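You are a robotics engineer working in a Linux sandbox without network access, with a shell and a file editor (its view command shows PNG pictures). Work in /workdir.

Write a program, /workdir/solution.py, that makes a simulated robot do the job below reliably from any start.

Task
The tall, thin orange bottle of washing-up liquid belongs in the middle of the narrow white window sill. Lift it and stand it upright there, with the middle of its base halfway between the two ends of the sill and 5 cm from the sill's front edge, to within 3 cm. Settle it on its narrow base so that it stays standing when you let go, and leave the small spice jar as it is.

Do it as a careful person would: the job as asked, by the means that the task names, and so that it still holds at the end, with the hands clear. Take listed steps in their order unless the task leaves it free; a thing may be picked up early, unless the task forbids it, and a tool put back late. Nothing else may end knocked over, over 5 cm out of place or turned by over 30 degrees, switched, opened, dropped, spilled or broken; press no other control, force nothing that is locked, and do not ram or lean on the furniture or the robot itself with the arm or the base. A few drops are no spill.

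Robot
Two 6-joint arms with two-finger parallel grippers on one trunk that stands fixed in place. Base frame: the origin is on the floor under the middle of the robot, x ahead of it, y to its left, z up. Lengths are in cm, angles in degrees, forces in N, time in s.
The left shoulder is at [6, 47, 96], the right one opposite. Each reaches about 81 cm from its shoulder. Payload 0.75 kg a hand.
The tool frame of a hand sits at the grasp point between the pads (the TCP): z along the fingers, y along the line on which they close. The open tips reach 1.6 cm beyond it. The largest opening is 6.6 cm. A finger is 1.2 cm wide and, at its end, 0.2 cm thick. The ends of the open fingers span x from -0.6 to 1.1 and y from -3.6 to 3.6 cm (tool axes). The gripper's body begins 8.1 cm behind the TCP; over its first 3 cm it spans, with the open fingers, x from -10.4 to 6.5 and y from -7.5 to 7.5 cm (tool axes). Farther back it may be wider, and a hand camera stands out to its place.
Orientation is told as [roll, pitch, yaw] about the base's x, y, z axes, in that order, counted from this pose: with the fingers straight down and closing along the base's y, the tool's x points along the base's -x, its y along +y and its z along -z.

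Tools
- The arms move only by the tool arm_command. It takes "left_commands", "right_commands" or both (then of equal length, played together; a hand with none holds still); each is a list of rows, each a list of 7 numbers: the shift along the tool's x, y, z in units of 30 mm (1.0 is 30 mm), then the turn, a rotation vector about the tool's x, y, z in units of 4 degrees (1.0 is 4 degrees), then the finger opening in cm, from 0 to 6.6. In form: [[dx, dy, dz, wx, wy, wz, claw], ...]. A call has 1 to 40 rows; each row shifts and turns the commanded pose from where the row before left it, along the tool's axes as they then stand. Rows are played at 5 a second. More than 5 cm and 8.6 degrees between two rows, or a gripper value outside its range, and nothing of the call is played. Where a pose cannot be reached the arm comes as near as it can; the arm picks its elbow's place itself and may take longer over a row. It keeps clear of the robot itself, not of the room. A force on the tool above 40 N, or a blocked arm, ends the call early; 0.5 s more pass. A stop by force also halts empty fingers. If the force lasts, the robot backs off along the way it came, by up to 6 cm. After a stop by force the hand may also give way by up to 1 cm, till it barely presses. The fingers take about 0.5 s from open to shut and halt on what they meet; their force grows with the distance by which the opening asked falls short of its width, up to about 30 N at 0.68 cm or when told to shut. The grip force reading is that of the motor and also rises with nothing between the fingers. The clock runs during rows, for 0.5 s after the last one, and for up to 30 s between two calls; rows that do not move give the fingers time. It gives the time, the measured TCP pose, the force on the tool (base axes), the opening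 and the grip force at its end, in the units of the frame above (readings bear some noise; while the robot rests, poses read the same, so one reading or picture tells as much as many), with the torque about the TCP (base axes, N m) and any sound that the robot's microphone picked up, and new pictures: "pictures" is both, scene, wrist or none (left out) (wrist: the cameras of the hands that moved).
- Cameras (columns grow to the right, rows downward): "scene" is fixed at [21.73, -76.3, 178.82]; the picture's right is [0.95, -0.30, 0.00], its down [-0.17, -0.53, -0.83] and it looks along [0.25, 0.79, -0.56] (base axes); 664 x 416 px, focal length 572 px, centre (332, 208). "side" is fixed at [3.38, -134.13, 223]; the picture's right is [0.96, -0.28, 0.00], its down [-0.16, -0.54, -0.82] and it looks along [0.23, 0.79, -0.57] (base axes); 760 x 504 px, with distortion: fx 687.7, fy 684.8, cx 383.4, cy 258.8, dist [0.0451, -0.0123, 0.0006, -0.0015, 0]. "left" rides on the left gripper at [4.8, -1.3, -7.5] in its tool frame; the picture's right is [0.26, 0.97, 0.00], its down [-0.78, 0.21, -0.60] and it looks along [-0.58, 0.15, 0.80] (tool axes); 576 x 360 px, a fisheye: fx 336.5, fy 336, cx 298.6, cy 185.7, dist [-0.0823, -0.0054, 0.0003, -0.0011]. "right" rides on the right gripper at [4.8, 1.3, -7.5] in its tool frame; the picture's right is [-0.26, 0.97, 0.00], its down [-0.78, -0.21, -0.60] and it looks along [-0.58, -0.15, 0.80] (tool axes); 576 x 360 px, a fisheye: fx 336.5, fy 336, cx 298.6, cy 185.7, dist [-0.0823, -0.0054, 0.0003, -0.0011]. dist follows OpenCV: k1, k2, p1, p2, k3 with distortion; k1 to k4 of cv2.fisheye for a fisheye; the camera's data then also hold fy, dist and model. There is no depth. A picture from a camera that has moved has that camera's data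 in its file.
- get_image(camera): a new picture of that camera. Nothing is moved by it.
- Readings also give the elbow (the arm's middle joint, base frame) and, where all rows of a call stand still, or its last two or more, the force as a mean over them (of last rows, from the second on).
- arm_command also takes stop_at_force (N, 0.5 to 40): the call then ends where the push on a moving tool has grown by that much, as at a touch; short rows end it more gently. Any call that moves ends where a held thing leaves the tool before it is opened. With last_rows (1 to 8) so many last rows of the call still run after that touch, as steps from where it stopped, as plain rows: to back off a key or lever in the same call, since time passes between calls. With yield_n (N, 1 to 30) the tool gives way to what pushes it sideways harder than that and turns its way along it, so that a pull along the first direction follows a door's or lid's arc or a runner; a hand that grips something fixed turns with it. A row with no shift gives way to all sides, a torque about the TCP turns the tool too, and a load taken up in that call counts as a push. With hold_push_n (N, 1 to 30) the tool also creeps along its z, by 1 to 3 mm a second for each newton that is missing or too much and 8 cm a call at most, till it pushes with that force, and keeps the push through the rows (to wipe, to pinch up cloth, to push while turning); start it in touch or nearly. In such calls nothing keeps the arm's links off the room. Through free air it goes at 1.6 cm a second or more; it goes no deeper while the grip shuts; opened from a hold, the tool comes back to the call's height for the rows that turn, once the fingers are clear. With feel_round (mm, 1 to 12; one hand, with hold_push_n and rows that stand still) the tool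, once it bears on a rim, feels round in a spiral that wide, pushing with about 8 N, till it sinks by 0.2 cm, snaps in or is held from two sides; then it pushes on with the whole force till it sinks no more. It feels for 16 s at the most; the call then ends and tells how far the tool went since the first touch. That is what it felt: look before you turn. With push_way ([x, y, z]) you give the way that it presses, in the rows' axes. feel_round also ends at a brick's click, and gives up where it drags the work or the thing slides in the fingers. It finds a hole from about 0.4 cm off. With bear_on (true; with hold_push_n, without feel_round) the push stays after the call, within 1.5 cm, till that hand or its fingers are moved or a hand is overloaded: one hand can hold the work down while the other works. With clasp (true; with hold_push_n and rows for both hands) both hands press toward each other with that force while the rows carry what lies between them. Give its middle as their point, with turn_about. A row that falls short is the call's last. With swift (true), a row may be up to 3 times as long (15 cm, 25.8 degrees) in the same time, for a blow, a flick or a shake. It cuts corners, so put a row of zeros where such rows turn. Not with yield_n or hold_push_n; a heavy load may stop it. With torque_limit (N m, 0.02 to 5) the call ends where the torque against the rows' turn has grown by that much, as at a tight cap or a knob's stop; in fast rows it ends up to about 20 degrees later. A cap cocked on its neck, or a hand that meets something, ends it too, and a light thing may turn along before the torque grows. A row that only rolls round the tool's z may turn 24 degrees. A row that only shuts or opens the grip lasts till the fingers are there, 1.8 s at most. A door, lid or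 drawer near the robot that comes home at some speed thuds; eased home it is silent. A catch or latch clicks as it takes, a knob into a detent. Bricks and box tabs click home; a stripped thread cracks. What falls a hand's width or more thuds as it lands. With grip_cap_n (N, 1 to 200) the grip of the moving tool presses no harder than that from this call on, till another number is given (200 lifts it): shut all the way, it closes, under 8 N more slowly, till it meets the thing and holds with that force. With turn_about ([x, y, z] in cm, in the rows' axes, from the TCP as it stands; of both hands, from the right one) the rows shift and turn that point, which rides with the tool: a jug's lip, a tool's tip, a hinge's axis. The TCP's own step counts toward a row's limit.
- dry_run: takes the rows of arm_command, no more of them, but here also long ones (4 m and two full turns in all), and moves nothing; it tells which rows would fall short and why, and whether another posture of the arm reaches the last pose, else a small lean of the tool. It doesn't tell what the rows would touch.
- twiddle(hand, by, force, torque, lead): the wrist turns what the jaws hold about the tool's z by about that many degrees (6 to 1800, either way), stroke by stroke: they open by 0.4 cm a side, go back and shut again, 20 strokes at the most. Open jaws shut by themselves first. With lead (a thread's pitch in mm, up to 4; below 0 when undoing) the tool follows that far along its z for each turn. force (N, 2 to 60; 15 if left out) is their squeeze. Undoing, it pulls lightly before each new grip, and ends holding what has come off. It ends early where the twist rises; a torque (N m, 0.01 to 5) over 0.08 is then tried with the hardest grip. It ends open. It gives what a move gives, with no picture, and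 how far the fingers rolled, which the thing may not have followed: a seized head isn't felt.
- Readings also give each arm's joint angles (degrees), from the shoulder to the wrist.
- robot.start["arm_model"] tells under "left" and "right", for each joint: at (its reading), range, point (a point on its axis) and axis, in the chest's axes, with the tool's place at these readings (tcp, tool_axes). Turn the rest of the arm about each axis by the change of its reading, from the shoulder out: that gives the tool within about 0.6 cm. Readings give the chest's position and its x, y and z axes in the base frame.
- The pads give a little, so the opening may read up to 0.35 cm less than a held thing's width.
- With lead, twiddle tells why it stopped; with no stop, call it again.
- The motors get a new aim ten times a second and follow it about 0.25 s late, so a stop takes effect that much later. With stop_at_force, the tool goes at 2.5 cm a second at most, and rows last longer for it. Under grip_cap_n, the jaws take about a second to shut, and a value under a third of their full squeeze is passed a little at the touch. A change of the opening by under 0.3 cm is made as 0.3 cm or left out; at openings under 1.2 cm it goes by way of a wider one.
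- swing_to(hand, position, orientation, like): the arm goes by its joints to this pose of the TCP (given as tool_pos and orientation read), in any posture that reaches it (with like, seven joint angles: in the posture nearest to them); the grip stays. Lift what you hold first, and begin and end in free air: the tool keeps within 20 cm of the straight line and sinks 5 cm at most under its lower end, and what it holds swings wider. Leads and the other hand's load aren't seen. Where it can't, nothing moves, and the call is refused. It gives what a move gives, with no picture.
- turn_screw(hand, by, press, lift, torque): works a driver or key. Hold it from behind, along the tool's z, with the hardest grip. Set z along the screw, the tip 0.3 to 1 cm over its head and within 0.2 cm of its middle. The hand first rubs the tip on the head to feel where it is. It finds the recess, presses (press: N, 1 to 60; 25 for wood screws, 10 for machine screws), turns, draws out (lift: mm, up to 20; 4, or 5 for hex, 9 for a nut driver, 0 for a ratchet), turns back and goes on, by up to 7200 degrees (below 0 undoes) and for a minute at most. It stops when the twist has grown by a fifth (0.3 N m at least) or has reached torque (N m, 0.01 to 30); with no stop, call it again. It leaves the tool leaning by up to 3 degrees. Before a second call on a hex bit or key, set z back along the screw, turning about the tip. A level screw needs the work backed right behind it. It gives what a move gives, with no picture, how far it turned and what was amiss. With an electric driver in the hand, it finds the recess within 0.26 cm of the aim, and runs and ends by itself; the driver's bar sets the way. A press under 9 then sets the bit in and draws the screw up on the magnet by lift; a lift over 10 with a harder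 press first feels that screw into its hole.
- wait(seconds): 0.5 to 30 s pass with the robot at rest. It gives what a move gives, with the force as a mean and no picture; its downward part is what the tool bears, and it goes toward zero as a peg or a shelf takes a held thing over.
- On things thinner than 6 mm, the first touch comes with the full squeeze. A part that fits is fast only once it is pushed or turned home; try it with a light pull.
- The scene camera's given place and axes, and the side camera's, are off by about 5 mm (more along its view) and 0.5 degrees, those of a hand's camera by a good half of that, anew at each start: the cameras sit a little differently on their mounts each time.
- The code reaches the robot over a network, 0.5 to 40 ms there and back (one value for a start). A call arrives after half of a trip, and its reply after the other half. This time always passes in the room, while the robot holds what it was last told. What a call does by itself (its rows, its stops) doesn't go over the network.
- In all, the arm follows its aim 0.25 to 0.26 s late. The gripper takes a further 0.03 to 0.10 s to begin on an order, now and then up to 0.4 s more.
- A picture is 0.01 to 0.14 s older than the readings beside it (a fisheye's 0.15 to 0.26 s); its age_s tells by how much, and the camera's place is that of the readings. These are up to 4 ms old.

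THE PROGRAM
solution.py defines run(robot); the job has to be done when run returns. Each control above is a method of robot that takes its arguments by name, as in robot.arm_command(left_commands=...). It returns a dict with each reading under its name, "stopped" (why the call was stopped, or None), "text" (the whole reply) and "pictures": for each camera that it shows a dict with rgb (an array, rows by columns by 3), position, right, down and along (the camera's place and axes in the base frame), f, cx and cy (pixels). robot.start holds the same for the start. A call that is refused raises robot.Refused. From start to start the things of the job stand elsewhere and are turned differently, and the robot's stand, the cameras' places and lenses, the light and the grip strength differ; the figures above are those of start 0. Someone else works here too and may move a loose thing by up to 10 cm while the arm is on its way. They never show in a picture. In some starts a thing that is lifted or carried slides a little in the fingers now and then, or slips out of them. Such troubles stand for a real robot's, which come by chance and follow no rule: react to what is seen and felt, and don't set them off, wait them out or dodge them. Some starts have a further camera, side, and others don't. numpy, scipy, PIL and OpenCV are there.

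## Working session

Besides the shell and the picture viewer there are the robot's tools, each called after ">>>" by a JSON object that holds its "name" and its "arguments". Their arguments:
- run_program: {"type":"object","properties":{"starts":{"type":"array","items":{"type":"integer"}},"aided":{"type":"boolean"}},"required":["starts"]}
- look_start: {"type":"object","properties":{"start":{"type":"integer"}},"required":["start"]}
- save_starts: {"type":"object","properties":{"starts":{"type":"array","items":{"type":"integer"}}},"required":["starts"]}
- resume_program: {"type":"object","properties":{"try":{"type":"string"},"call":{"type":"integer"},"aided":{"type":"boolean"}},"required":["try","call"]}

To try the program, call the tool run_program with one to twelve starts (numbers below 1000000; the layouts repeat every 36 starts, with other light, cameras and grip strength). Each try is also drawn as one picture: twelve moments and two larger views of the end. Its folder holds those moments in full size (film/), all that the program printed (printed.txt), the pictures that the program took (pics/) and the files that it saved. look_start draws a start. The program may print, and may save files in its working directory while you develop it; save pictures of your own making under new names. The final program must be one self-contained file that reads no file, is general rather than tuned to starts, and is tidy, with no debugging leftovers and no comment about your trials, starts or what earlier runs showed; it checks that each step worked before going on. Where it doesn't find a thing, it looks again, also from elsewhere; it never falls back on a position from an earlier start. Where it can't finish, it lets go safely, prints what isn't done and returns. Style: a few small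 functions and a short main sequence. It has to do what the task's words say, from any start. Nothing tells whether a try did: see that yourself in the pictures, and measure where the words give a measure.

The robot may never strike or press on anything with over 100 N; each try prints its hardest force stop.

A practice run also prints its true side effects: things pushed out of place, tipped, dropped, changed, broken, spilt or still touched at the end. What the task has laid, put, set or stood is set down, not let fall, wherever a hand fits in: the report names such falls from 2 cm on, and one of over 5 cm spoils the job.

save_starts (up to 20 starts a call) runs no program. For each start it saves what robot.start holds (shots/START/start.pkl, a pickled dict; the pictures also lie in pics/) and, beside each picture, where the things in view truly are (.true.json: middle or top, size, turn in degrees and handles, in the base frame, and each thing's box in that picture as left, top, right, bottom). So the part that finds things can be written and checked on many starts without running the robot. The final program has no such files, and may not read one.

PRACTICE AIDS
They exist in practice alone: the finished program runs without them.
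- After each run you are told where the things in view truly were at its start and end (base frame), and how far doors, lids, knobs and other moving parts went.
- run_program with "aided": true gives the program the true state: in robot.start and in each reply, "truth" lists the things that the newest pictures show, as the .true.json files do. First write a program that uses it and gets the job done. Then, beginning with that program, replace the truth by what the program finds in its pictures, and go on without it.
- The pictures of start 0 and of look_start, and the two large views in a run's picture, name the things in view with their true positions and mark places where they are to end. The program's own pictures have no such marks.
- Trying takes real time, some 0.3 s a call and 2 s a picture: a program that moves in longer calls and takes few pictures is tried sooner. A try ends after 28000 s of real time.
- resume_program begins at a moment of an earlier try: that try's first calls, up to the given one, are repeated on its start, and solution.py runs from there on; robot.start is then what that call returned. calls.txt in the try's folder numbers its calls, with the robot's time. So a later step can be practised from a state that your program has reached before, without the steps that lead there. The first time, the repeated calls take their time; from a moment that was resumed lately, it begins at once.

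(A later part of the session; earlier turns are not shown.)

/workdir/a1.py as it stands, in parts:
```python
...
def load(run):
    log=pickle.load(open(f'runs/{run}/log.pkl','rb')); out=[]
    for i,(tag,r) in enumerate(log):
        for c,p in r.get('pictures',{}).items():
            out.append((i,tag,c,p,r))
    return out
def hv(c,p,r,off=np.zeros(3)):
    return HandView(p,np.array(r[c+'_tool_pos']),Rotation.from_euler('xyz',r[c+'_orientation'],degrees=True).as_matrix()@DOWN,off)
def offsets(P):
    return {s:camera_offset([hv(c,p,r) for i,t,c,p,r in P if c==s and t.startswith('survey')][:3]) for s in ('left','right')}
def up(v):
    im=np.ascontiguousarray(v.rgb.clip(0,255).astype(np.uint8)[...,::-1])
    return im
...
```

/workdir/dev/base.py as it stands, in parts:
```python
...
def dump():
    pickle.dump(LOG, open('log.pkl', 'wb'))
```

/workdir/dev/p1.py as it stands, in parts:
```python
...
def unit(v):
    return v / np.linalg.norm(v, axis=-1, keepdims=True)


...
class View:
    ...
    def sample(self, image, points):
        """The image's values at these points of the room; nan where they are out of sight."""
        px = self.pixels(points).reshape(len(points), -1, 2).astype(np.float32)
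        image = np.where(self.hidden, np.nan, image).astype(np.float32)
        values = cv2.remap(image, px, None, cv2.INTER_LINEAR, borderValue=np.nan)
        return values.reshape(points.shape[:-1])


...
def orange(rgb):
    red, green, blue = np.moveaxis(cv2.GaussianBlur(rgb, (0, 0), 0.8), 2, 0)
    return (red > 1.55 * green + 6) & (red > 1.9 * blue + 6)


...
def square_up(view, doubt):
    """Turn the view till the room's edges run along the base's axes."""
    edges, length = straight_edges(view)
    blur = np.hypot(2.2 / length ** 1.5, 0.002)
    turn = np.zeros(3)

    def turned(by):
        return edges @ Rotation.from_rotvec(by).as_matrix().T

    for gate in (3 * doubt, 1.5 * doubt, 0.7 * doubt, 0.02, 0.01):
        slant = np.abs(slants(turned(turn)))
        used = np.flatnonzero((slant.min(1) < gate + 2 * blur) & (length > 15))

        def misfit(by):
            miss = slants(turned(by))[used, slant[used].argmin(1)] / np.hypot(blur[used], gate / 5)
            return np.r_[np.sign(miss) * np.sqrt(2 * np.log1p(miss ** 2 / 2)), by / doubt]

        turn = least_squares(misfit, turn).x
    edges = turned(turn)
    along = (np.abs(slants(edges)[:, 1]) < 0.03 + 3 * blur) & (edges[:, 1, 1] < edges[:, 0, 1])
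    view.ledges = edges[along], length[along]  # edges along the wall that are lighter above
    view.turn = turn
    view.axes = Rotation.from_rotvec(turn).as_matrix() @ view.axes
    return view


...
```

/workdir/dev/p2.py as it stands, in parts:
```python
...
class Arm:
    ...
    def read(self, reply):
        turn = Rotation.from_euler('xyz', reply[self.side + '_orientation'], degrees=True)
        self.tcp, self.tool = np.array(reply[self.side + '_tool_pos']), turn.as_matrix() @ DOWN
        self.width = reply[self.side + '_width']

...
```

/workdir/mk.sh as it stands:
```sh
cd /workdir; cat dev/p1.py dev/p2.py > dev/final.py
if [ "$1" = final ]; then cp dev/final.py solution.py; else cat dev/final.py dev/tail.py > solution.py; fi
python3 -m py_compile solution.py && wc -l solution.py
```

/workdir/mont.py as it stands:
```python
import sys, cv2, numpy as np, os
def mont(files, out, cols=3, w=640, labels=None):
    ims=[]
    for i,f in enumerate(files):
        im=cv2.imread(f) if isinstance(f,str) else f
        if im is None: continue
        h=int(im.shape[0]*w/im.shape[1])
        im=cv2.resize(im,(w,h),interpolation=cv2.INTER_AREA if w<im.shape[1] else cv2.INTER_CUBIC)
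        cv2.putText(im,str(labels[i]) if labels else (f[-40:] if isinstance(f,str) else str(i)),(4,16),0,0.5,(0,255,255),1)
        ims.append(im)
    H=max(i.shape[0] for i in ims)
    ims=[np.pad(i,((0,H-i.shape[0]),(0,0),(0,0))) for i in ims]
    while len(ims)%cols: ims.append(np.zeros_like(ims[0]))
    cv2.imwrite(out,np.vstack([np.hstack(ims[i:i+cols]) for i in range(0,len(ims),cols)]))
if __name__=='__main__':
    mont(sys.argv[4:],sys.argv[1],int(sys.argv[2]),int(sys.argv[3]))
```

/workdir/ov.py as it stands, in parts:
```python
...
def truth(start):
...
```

```bash
cd /workdir && python3 - <<'EOF'
s=open('dev/p1.py').read()
s=s.replace('''        turn = least_squares(misfit, turn).x
''','''        fit = least_squares(misfit, turn)
        turn = fit.x
''').replace("    view.turn = turn\n","    view.turn, view.info = turn, fit.jac.T @ fit.jac - np.eye(3) / doubt ** 2\n")
open('dev/p1.py','w').write(s)
EOF
sh mk.sh
cat > a5.py <<'EOF'
from a1 import *
import glob, os
def fk(model,q):
    turn=Rotation.identity(); shift=np.zeros(3); A=[];Pt=[]
    for axis,pt,at,ang in zip(model['axis'],model['point'],model['at'],q):
        axis=np.array(axis,float); pt=np.array(pt,float)
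        A.append(turn.apply(axis)); Pt.append(turn.apply(pt)+shift)
        r=Rotation.from_rotvec(axis*(ang-at),degrees=True)
        shift=shift+turn.apply(pt-r.apply(pt)); turn=turn*r
    return np.delete(A,2,0),np.delete(Pt,2,0)+[0,0,96]
def table(run):
    f=f'view/tab_{run}.pkl'
    if os.path.exists(f): return pickle.load(open(f,'rb'))
    P=load(run); off=offsets(P); start=pickle.load(open(f'runs/{run}/log.pkl','rb'))[0][1]; out=[]
    for i,t,c,p,r in P:
        if c in off and t!='start':
            v=hv(c,p,r,off[c]); tb=[x for x in r.get('truth',[]) if x['name'].startswith('wash')]
            lid=[x for x in r.get('truth',[]) if x['name']=='lid' and x['centre'][2]>120]
            square_up(v,0.05)
            A,Pt=fk(start['arm_model'][c],r[c+'_joint angles'])
            out.append(dict(i=i,tag=t,side=c,turn=v.turn,info=v.info,A=A,P=Pt,tcp=v.tcp,tool=v.tool,q=np.delete(r[c+'_joint angles'],2),bottle=tb[0] if tb else None,lid=lid[0] if lid else None,off=off[c],pos=v.pos))
    pickle.dump(out,open(f,'wb')); return out
def fit(T,prior=np.radians([1,1,1,3,3,3])):
    H=np.diag(1/prior**2); g=np.zeros(6)
    for t in T:
        W=np.linalg.inv(np.linalg.inv(t['info']+np.eye(3))+np.eye(3)*np.radians(0.4)**2)
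        H+=t['A']@W@t['A'].T; g+=t['A']@W@t['turn']
    return np.linalg.solve(H,g)
if __name__=='__main__':
  for run,side in (('009_start12','right'),('009_start4','left')):
    T=[t for t in table(run) if t['side']==side][:42]
    d=fit([t for t in T if not t['tag'].startswith(('carry','let'))]); print(run,side,np.degrees(d))
    for t in T[:24]+T[24::3]:
        sd=np.degrees(np.sqrt(np.diag(np.linalg.inv(t['info']+np.eye(3)))))
        print(t['i'],t['tag'][:6],t['q'].round().astype(int),'turn',np.degrees(t['turn']).round(1),'res',np.degrees(t['turn']-d@t['A']).round(1),'sd',sd.round(1))
EOF
python3 a5.py | sed 's/  */ /g'
```

```text
575 solution.py
009_start12 right [-1.19 -0.06 -0.06 4.96 0. 2.79]
14 survey [ 49 -36 73 -2 123 2] turn [ 3. 3.3 -0. ] res [ 0.3 0.5 -0.2] sd [0.1 0.2 0.1]
16 survey [ 12 -37 73 -1 124 1] turn [4.5 0.7 0.2] res [0.7 0. 0.1] sd [0.1 0.2 0.1]
18 survey [-34 -37 73 2 124 -3] turn [ 3.9 -2.3 0.2] res [ 0.7 -0.1 -0. ] sd [0.1 0.1 0.1]
29 survey [ 46 -60 131 -1 65 1] turn [ 5.2 4.3 -1.5] res [ 0.5 -0.4 0. ] sd [0.1 0.2 0.1]
31 survey [ 0 -62 131 0 65 0] turn [ 6.9 -0.6 -1.3] res [ 0.3 -0.5 0.1] sd [0.1 0.3 0.2]
33 survey [-46 -62 131 1 65 -1] turn [ 5.1 -4.6 -1.4] res [ 0.6 0.2 -0. ] sd [0.1 0.1 0.1]
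47 survey [-63 -52 106 3 88 -3] turn [ 3.5 -5. -0.5] res [0.9 0.2 0. ] sd [0.1 0.2 0.1]
49 survey [-21 -51 106 1 87 -1] turn [ 6. -2.2 -0.3] res [ 0.6 -0. 0.2] sd [0.1 0.2 0.1]
51 survey [ 22 -51 106 -1 87 2] turn [ 6.1 1.4 -0.3] res [ 0.6 -0.6 0.3] sd [0.1 0.2 0.1]
53 survey [ 64 -51 106 -3 87 3] turn [ 2.9 5.1 -0.7] res [ 0.1 0. -0.2] sd [0.1 0.1 0.1]
61 locate [ 64 -51 106 -2 87 2] turn [ 2.9 5.1 -0.7] res [ 0.1 -0.1 -0.2] sd [0.1 0.1 0.1]
66 grasp. [ 72 0 99 -108 25 109] turn [ 3.4 6.6 -2.2] res [-0.1 -0.1 -0.3] sd [0.1 0.1 0.1]
68 grasp. [ 74 12 78 -88 26 88] turn [ 3.4 6.5 -1.7] res [ 0. -0.3 -0.5] sd [0.1 0.1 0.2]
70 grasp. [ 71 16 71 -82 23 80] turn [ 3.9 6.3 -0.1] res [ 0.4 -0.5 0.8] sd [0.2 0.1 0.2]
72 grasp. [ 70 20 64 -75 22 73] turn [4. 6.3 0.4] res [ 0.3 -0.4 1.1] sd [0.2 0.1 0.1]
74 grasp. [ 68 28 52 -63 23 60] turn [ 3.5 6.6 -0.5] res [-0.3 -0. -0.2] sd [0.2 0.1 0.2]
76 grasp. [ 68 29 51 -61 22 59] turn [3.3 6.5 0.4] res [-0.5 0. 0.7] sd [0.2 0.1 0.2]
79 carry. [ 68 32 44 -52 25 49] turn [ 3.7 6.4 -0.3] res [-0.1 -0.1 -0.3] sd [0.2 0.1 0.2]
81 carry. [ 68 33 39 -47 27 43] turn [3.3 6.5 1.5] res [-0.4 0.1 1.2] sd [0.2 0.1 0.1]
83 carry. [ 68 33 40 -47 27 44] turn [ 3.6 6.3 -0.3] res [-0.2 -0.1 -0.5] sd [0.2 0.1 0.2]
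85 carry. [ 68 33 42 -49 27 45] turn [ 3.4 6.4 -0.4] res [-0.4 0. -0.3] sd [0.2 0.1 0.2]
87 carry. [ 69 33 36 -53 36 47] turn [3.9 5.9 0.2] res [ 0.1 -0.2 -0.4] sd [0.2 0.1 0.2]
89 carry. [ 71 32 43 -68 39 62] turn [ 4. 5.9 -2.2] res [-0. -0.2 -2.2] sd [0.2 0.1 0.1]
91 carry. [ 70 30 46 -67 40 61] turn [ 3. 0.8 -1.2] res [-1. -5.2 -1.1] sd [0.2 0.1 0.1]
93 carry. [ 70 26 47 -65 42 58] turn [ 4. 5.8 -1.7] res [-0.1 -0.1 -1.8] sd [0.2 0.1 0.2]
99 carry. [ 66 6 77 -78 41 74] turn [ 4.5 5.7 -0.6] res [-0.1 -0. 0.1] sd [0.1 0.1 0. ]
105 carry. [ 60 -13 99 -83 46 81] turn [ 5.4 5.5 -5.1] res [ 0.1 0.6 -4.2] sd [0.1 0.3 0.1]
127 locate [ 53 -51 106 -3 87 3] turn [ 3.9 4.8 -0.8] res [ 0.3 0.4 -0.2] sd [0.1 0.3 0.1]
136 grasp. [ 67 -17 109 -92 50 92] turn [ 4.6 5. -1.1] res [-0.2 -0.3 0.3] sd [0.1 0.3 0.2]
143 carry. [ 60 -12 98 -86 44 84] turn [ 4.9 4.7 -1.2] res [-0.3 -0.4 -0.2] sd [0.1 0.3 0.1]
009_start4 left [-2.01 -0.31 -0.31 5.99 -1.7 1.29]
4 survey [ 48 -36 73 -2 124 2] turn [-4.1 1.9 -1.5] res [0.3 0.5 0.1] sd [0.1 0.2 0.1]
6 survey [ 12 -37 73 -1 123 1] turn [-4.5 -1.8 -1.9] res [-0.1 -0.3 -0.3] sd [0.1 0.5 0.1]
8 survey [-34 -37 73 2 124 -2] turn [-1.9 -4.3 -1.9] res [ 0.1 -0.2 -0.3] sd [0.2 0.3 0.1]
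19 survey [-47 -61 130 2 65 -2] turn [-2.1 -6.5 2.5] res [ 0.7 -0.2 1.6] sd [0.1 0.1 0.2]
21 survey [ 0 -61 131 0 65 0] turn [-6.5 -3.4 0.8] res [-0. -1. -0.] sd [0.1 0.3 0.2]
23 survey [ 46 -61 131 -1 65 1] turn [-6.2 3.3 0.3] res [ 0. 0.3 -0.6] sd [0.1 0.1 0.1]
36 locate [ 56 -52 106 -1 87 0] turn [-4.8 3.5 -0.3] res [0.4 0.2 0.2] sd [0.1 0.1 0.1]
46 grasp. [ 74 -39 130 -90 77 91] turn [-3.4 5.6 0.6] res [0.1 0. 0.3] sd [0.1 0.2 0.1]
48 let_go [ 74 -39 130 -90 77 91] turn [-3.4 5.5 0.5] res [ 0.1 -0.1 0.1] sd [0.1 0.1 0.1]
52 locate [ 37 -51 106 0 87 0] turn [-5.9 1.6 -0.4] res [ 0. -0. -0.] sd [0.1 0.2 0.1]
59 grasp. [ 74 -39 129 -90 76 91] turn [-3.4 5.6 -0.7] res [ 0.1 -0. -1.1] sd [0.1 0.2 0.1]
61 grasp. [ 56 -31 117 -87 57 85] turn [-5.1 4.4 -0.3] res [ 0.1 -0.1 -0.2] sd [0.1 0.1 0.1]
63 grasp. [ 51 -29 117 -88 52 87] turn [-5.7 4.1 0.8] res [-0.1 -0. 0.8] sd [0.1 0.1 0.1]
65 grasp. [ 46 -26 116 -89 48 88] turn [-6. 3.9 -0.4] res [-0.1 0.1 -0.7] sd [0.1 0.1 0.2]
67 grasp. [ 44 -24 114 -89 45 89] turn [-6.3 3.6 1.1] res [-0.2 0. 0.9] sd [0.1 0.1 0.1]
70 carry. [ 44 -24 108 -84 46 81] turn [-6. 3.4 -1.9] res [ 0.1 0. -1.7] sd [0.2 0.2 0.2]
72 carry. [ 44 -23 107 -83 46 80] turn [-6.1 3.4 -1.2] res [-0. 0. -0.9] sd [0.1 0.1 0.2]
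74 carry. [ 44 -23 107 -83 46 80] turn [-6.2 3.4 -0.9] res [-0.1 0.1 -0.6] sd [0.1 0.1 0.2]
76 carry. [ 45 -23 107 -83 47 80] turn [-6.1 3.6 -0.9] res [-0.1 0.1 -0.6] sd [0.1 0.2 0.2]
78 carry. [ 45 -23 107 -83 47 80] turn [-6.1 3.5 -0.5] res [-0.1 0.1 -0.2] sd [0.1 0.1 0.2]
80 carry. [ 46 -23 107 -82 47 80] turn [-6. 3.6 -0.3] res [-0.1 0.1 0. ] sd [0.1 0.1 0.2]
82 carry. [ 47 -23 106 -82 46 80] turn [-5.9 3.7 -0.2] res [-0. 0.1 0.1] sd [0.1 0.1 0.1]
84 carry. [ 48 -22 106 -82 46 80] turn [-5.7 3.6 1.1] res [ 0.1 -0.2 1.4] sd [0.1 0.2 0.2]
86 carry. [ 50 -20 104 -82 46 80] turn [-5.8 4.2 -0.4] res [-0.2 0.2 -0.2] sd [0.1 0.2 0.3]
88 carry. [ 52 -18 102 -82 44 80] turn [-5.8 5. 0.5] res [-0.3 0.8 0.8] sd [0.1 0.2 0.2]
94 carry. [ 59 -8 93 -82 41 80] turn [-2.7 6.9 -1. ] res [ 2.2 1.9 -0.8] sd [0.2 0.2 0.5]
100 carry. [ 66 11 69 -75 38 71] turn [-4.3 5.8 -0.4] res [0.1 0.4 0.3] sd [0.1 0.1 0.1]
114 let_go [ 67 26 55 -70 22 68] turn [-4.4 5.7 3.7] res [-0.2 0.1 4.2] sd [0.1 0.1 0.1]
```

```bash
cd /workdir && cat > a6.py <<'EOF'
from a5 import *
from multiprocessing import Pool
runs=[r[5:] for r in sorted(glob.glob('runs/00[89]_*'))]
if __name__=='__main__':
  with Pool(2) as p: TT=p.map(table,runs)
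  rows=[]
  for run,T0 in zip(runs,TT):
    for side in ('left','right'):
        T=[t for t in T0 if t['side']==side]
        d=fit([t for t in T if t['tag'].startswith('survey')])
        C=[t for t in T if t['tag'].startswith('carry') and t['lid']]
        if not C: continue
        raw=[];cor=[]
        for t in C:
            true=t['tcp']+d@np.cross(t['A'],t['tcp']-t['P'])
            R=Rotation.from_rotvec(d@t['A']).as_matrix()@t['tool']
            raw.append((t['lid']['centre']-t['tcp'])@t['tool']); cor.append((t['lid']['centre']-true)@R)
        raw=np.array(raw);cor=np.array(cor)
        print(run[4:],side[0],np.degrees(d).round(1),'raw',raw[0].round(1),raw[-1].round(1),'corr',cor[0].round(1),cor[-1].round(1))
        rows.append((raw[0],cor[0],raw[-1],cor[-1]))
  print(np.mean(rows,0),np.std(rows,0))
EOF
time python3 a6.py | sed 's/  */ /g'
```

```text
start0 l [-0.9 0.3 0.3 0.4 0.3 -1.2] raw [ 0.4 0.2 -0.7] [ 0.6 0.1 -0.7] corr [-0.2 -0.7 -1.2] [-0. -0.9 -1.1]
start0 r [-0.1 -0.4 -0.4 -1.3 -1.4 -0.9] raw [-0. 1.4 -1.9] [-0.3 1.2 -2. ] corr [ 1.2 1.5 -1.7] [ 0.7 1.1 -1.8]
start2 r [ 0.5 0. 0. -3.5 -0.4 0.1] raw [-0. 1.5 -1.5] [-0.1 1.3 -1.5] corr [ 0.5 1. -1.4] [ 0.5 0.9 -1.4]
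start21 l [-1.7 0.1 0.1 3.3 -1.2 -0.1] raw [ 1.1 0.8 -1.5] [ 1. 0.7 -1.8] corr [ 0.7 -0.4 -2.2] [ 0.7 -0.5 -2.4]
start1 l [ 1.2 -0.1 -0.1 -0.1 -0.3 4. ] raw [ 0.2 0. -0.9] [ 0.3 0. -0.9] corr [ 0.3 1.1 -0.5] [ 0.4 1.2 -0.4]
start1 r [ 0.2 -0.3 -0.3 -0.9 -2. -0.9] raw [-0.3 1.9 -1.7] [-0.4 1.6 -1.8] corr [ 0.5 1.2 -1.4] [ 0.4 1. -1.5]
start12 r [-0.6 -0. -0. 4.9 -0. 3.4] raw [ 0.4 -2. -0.5] [ 1.5 -1.7 -0.3] corr [-0.3 -1.6 -0.7] [ 0.2 -1.5 -0.5]
start16 l [-0.1 0.2 0.2 -0.6 1.8 -0.2] raw [0.4 0.4 0.1] [0.7 0.8 0. ] corr [ 0.1 -0.2 0. ] [ 0.3 0.2 -0.1]
start16 r [-0. -0.3 -0.3 -2. -0.8 -2.4] raw [-0.4 1.2 -1.5] [-0.4 1.1 -1.5] corr [ 0.4 1.2 -1.4] [ 0.4 1.1 -1.4]
start28 r [-0.1 -0.1 -0.1 1.3 -0.6 0.6] raw [ 0.9 -0. -1.1] [ 0.8 -0. -1.3] corr [ 0.8 -0.2 -1.1] [ 0.8 -0.2 -1.2]
start3 r [-0.9 0.1 0.1 1.6 -1.1 2.7] raw [ 1.3 0.1 -1.1] [ 1.3 0.2 -1.1] corr [ 0.9 0.2 -1.4] [ 0.8 0.4 -1.4]
start4 l [-1.9 -0.1 -0.1 5.9 -2.4 1.4] raw [ 1.5 1.2 -1.1] [ 0.2 1.3 -1.3] corr [ 0.3 1. -1.6] [ 0.2 0.4 -1.9]
start5 l [-0. 0.1 0.1 -0.5 0.1 -1.8] raw [ 1.1 -0.1 -1.2] [ 1.2 -0.2 -1.2] corr [ 1. -0.1 -1.2] [ 1. -0.2 -1.3]
start5 r [-0.4 0.1 0.1 3.9 1.1 -3.3] raw [ 1.4 -1.9 0. ] [ 1.5 -1.8 0. ] corr [ 0.3 -1.5 -0.2] [ 0.4 -1.5 -0.2]
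start6 l [-0. -0.1 -0.1 -2.9 -1.7 -2. ] raw [-0.2 -2. -1.7] [ 0. -2.1 -1.3] corr [ 0.3 -1.5 -1.7] [ 0.6 -2. -1.2]
start8 l [-1.5 0. 0. 2.9 -2.6 2.1] raw [ 0.8 -0.1 -1.4] [ 0.4 -0.4 -1.5] corr [ 0.5 -0.5 -2.1] [ 0.7 -1.1 -1.9]
start8 r [-0.3 -0.2 -0.2 -3.1 -0.8 0.7] raw [-0.5 1.6 -1.1] [-0.6 1.6 -1.4] corr [ 0.3 2. -1.1] [ 0.2 1.9 -1.4]
start9 r [-0.2 -0. -0. 0.4 1.4 -0.1] raw [ 0.7 -1. -1. ] [ 0.6 -1. -1. ] corr [ 0.5 -0.4 -1. ] [ 0.5 -0.5 -1. ]
[[ 0.48 0.18 -1.09]
 [ 0.45 0.12 -1.21]
 [ 0.46 0.15 -1.13]
 [ 0.49 -0.01 -1.23]] [[0.63 1.2 0.54]
 [0.38 1.07 0.57]
 [0.66 1.15 0.57]
 [0.27 1.08 0.6 ]]
real	0m15.520s
user	0m27.930s
sys	0m1.182s
```

```bash
cd /workdir && cat > a7.py <<'EOF'
from a5 import *
runs=[r[5:] for r in sorted(glob.glob('runs/00[89]_*'))]
X=[];Y=[];N=[]
for run in runs:
    T0=table(run)
    for side in ('left','right'):
        T=[t for t in T0 if t['side']==side]
        d=fit([t for t in T if t['tag'].startswith(('survey','locate'))])
        d2=fit([t for t in T if t['tag'].startswith(('survey','locate','grasp'))])
        C=[t for t in T if t['tag'].startswith('carry') and t['lid']]
        if not C: continue
        for t in (C[0],C[len(C)//2],C[-1]):
            y=(t['lid']['centre']-t['tcp'])@t['tool'][:,1]
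            parts=d[:,None]*np.cross(t['A'],t['tcp']-t['P'])@t['tool'][:,1]
            rad=unit((t['P'][4]-t['P'][1])*[1,1,0]); tan=np.cross([0,0,1],rad)
            w4=d[3]*t['A'][3]@rad
            X.append([parts[0],parts[3],parts[4]+parts[1]+parts[2],w4*tan@t['tool'][:,1],w4*t['tool'][1,1],d[5]*(t['A'][5]@t['tool'][:,2]),1*(side=='left'),1*(side=='right')]); Y.append(y); N.append(run+side)
        print(run[4:],side[0],np.degrees(d).round(1),np.degrees(d2).round(1),np.array(X[-1][:3]),round(np.degrees(w4),1),round(y,2))
X=np.array(X);Y=np.array(Y)
for cols in ([0,1,2,3],[0,1,2,4],[2,3],[0,2,3],[0,2,3,5],[0,2,3,5,6,7],[0,2,3,6,7]):
    c=np.linalg.lstsq(X[:,cols],Y,rcond=None)[0]; print(cols,c,(X[:,cols]@c-Y).std())
EOF
python3 a7.py | sed 's/  */ /g'
```

```text
start0 l [-1. 0.3 0.3 0.3 0.1 -1.3] [-0.8 -0.1 -0.1 0.2 0.9 -1.1] [ 1.19 -0.04 -0.05] -0.3 0.1
start0 r [ 0. -0.4 -0.4 -1.3 -1.4 -0.8] [-0.2 -0.1 -0.1 -1.2 -2. -0.9] [ 0.03 -0.04 0.35] -1.3 1.25
start2 r [ 0.5 0.1 0.1 -3.6 -0.5 0.1] [ 0.8 -0. -0. -3.8 -0.3 0.3] [ 0.4 -0.14 0.21] -3.5 1.33
start21 l [-1.7 0.1 0.1 3.3 -1.1 -0.1] [-1.4 -0.1 -0.1 3.2 -0.6 0.2] [ 2.02 -0.45 -0.28] -3.1 0.7
start1 l [ 0.8 -0.2 -0.2 -0.1 0.2 3.8] [-0.3 -0.3 -0.3 0.6 0.3 2.9] [-0.76 0.01 0.14] 0.1 0.01
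start1 r [ 0.3 -0.3 -0.3 -0.9 -2.1 -0.8] [-0.3 -0.2 -0.2 -0.6 -2.4 -1.4] [ 0.24 -0.03 0.61] -0.9 1.59
start12 r [-0.7 -0.1 -0.1 4.9 0.1 3.4] [-1. -0. -0. 4.7 -0.2 2.9] [-0.47 0.22 -0.08] 4.8 -1.68
start16 l [-0.1 0.2 0.2 -0.5 2. -0.2] [ 0.2 0.1 0.1 -0.8 2.2 -0. ] [0.13 0.03 0.62] 0.5 0.79
start16 r [ 0. -0.3 -0.3 -2. -0.8 -2.3] [ 0.4 -0.2 -0.2 -2.1 -1. -2. ] [ 0.04 -0.12 0.14] -2.0 1.1
start28 r [-0.1 -0.2 -0.2 1.3 -0.7 0.6] [-0.7 -0.2 -0.2 1.6 -0.7 0.1] [-0.1 0.09 0.16] 1.2 -0.03
start3 r [-1.2 0.3 0.3 1.5 -1. 2.3] [-0.6 0.3 0.3 1.1 -1. 2.7] [-0.95 0.06 0.47] 1.5 0.21
start4 l [-2. -0. -0. 6. -2.2 1.3] [-2. -0.3 -0.3 6. -1.7 1.3] [ 2.26 -0.72 -0.53] -5.7 1.33
start5 l [-0.4 0.2 0.2 -0.5 0.1 -2.1] [ 0.3 0.1 0.1 -0.9 0.1 -1.5] [ 0.43 0.04 -0.05] 0.5 -0.17
start5 r [-0.6 0.2 0.2 3.8 0.7 -3.7] [-1.5 -0.1 -0.1 4.2 1.3 -4.6] [-0.55 0.38 -0.12] 3.7 -1.8
start6 l [ 0. -0. -0. -3. -1.8 -2. ] [ 0.6 -0.2 -0.2 -3.4 -1.5 -1.7] [-0.02 0.26 -0.47] 2.9 -2.1
start8 l [-1.6 0.1 0.1 2.9 -2.5 1.9] [-1.3 0.1 0.1 2.6 -2.4 2.1] [ 1.86 -0.3 -0.64] -2.8 -0.41
start8 r [-0.3 -0.2 -0.2 -3. -0.5 0.8] [ 0.5 0. 0. -3.3 -1. 1.6] [-0.27 -0.23 0.09] -3.0 1.6
start9 r [-0.1 -0.1 -0.1 0.4 1.6 0. ] [0.1 0.1 0.1 0.3 1.1 0.3] [-0.09 0.02 -0.58] 0.4 -1.03
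[0, 1, 2, 3] [ -0.02 0.11 1.58 -28.23] 0.2406497032802583
[0, 1, 2, 4] [ -0.01 -1.39 1.71 -19.38] 0.2230528459970552
[2, 3] [ 1.6 -27.44] 0.24148044220655032
[0, 2, 3] [ -0.02 1.58 -27.76] 0.24076078314039467
[0, 2, 3, 5] [ -0.05 1.56 -28.66 1.94] 0.23243061039281382
[0, 2, 3, 5, 6, 7] [ -0.03 1.54 -28.29 1.9 -0.02 0.08] 0.22899756312444924
[0, 2, 3, 6, 7] [ 0.01 1.56 -27.35 -0.03 0.08] 0.2365940135662682
```

```bash
cd /workdir && cat > a8.py <<'EOF'
from a5 import *
from multiprocessing import Pool
runs=[r[5:] for r in sorted(glob.glob('runs/00[89]_*'))]
def work(run):
    T0=table(run); P={(i,c):(p,r) for i,t,c,p,r in load(run)}; rows=[]
    S,B,yaw,J=truth(int(run.split('start')[1])); start=pickle.load(open(f'runs/{run}/log.pkl','rb'))[0][1]
    for side in ('left','right'):
        T=[t for t in T0 if t['side']==side]
        d=fit([t for t in T if t['tag'].startswith(('survey','locate'))])
        m=start['arm_model'][side]; A0,P0=fk(m,m['at']); tcp0=np.array(m['tcp'])+[0,0,96]
        for t in T:
            if not t['tag'].startswith(('survey','locate')): continue
            p,r=P[t['i'],side]; v=hv(side,p,r,t['off']); v.axes=Rotation.from_rotvec(d@t['A']).as_matrix()@v.axes
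            things=[(yellow,np.r_[J[:2],113.3])]
            if t['bottle'] and t['bottle']['tilt']==0: things.append((orange,np.r_[t['bottle']['centre'][:2],125.6]))
            for col,top in things:
                dist=np.linalg.norm(top-v.pos)
                if dist>60: continue
                s=unit(np.cross(top-v.pos,[0,0,1])); u=np.arange(-6,6,0.05)
                pts=top+u[None,:,None]*s-np.array([0.9,1.1,1.3])[:,None,None]*[0,0,1]
                mm=v.sample(col(v.rgb).astype(float),pts).mean(0); on=np.nan_to_num(mm)>0.5
                if on.sum()<55 or on.sum()>100: continue
                a,b=np.flatnonzero(on)[[0,-1]]
                if a<5 or b>len(u)-6 or not np.isfinite(mm[a-5:b+5]).all() or b-a>100: continue
                parts=d[:,None]*np.cross(t['A'],v.pos-t['P'])@s
                ref=d[:,None]*np.cross(A0,tcp0-P0)@s
                rows.append([-(u[a]+u[b])/2,*parts,*ref,dist,d[0]*np.cross(t['A'][0],top-v.pos)@s])
    return rows
if __name__=='__main__':
    with Pool(2) as p: R=np.array(sum(p.map(work,runs),[]))
    np.save('view/a8.npy',R); Y=R[:,0]; print(len(R),'raw',np.sqrt((Y**2).mean()))
    w=R[:,4:7].sum(1); w0=R[:,10:13].sum(1)
    for name,X in (('wrist',[w]),('wrist,ref',[w,w0]),('+j1',[w,w0,R[:,1],R[:,7]]),('+yaw',[w,w0,R[:,-1]]),('each',[R[:,4],R[:,5],R[:,6],R[:,10],R[:,11],R[:,-1]])):
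        X=np.array(X).T; c=np.linalg.lstsq(X,Y,rcond=None)[0]; print(name,c,np.sqrt(((X@c-Y)**2).mean()))
    print('fixed',np.sqrt(((R[:,1:7].sum(1)-R[:,7:13].sum(1)-Y)**2).mean()),np.sqrt(((w-w0-Y)**2).mean()))
EOF
python3 a8.py
cat >> a7.py <<'EOF'
print('--- start-pose compensation')
X=[];Y=[]
for run in runs:
    T0=table(run); start=pickle.load(open(f'runs/{run}/log.pkl','rb'))[0][1]
    for side in ('left','right'):
        T=[t for t in T0 if t['side']==side]
        d=fit([t for t in T if t['tag'].startswith(('survey','locate'))])
        m=start['arm_model'][side]; A0,P0=fk(m,m['at']); tcp0=np.array(m['tcp'])+[0,0,96]
        C=[t for t in T if t['tag'].startswith('carry') and t['lid']]
        for t in (C[0],C[len(C)//2],C[-1]) if C else ():
            s=t['tool'][:,1]
            parts=d[:,None]*np.cross(t['A'],t['tcp']-t['P'])@s; ref=d[:,None]*np.cross(A0,tcp0-P0)@s
            X.append([parts[0],parts[3:].sum(),ref[3],ref[4],ref[0]]); Y.append((t['lid']['centre']-t['tcp'])@s)
X=np.array(X);Y=np.array(Y)
for cols in ([1,2,3],[0,1,2,3],[0,1,2,3,4]):
    c=np.linalg.lstsq(X[:,cols],Y,rcond=None)[0]; print(cols,c,(X[:,cols]@c-Y).std())
EOF
python3 a7.py | tail -4
```

```text
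123 raw 0.567049129659106
wrist [0.55] 0.43788161956059357
wrist,ref [ 1.05 -0.66] 0.2942433777055254
+j1 [ 1.05 -0.85  1.19 -1.12] 0.22489929902910896
+yaw [ 0.91 -0.67 -0.23] 0.26738810658198475
each [ 0.23  0.85  0.6  -0.09 -1.21 -0.16] 0.18302708729386685
fixed 0.27193105797339495 0.3938403455360633
--- start-pose compensation
[1, 2, 3] [ 1.15 -1.49 -0.82] 0.3273865935389803
[0, 1, 2, 3] [ 0.15  1.21 -1.41 -0.97] 0.3197808622862065
[0, 1, 2, 3, 4] [ 1.12  0.91 -1.47 -1.79 -2.8 ] 0.20123621394854468
```

```bash
cd /workdir && cat > a9.py <<'EOF'
from a1 import *
ims=[];lab=[]
for run in ('009_start28','009_start3','009_start12','009_start5','009_start6'):
    P=[x for x in load(run) if x[2] in('left','right')]
    k=[n for n,x in enumerate(P) if x[1].startswith('carry')][0]
    for n in (k-4,k-1,k):
        i,t,c,p,r=P[n]; v=hv(c,p,r); im=up(v)
        cv2.drawContours(im,cv2.findContours(orange(v.rgb).astype(np.uint8),0,1)[0],-1,(255,255,0),1)
        ims.append(cv2.rotate(im,cv2.ROTATE_180)[90:,60:-60]); lab.append(f'{run} {i} {t} {c}')
mont(ims,'view/ov.png',3,456,lab)
EOF
python3 a9.py
```

```text
(no output)
```

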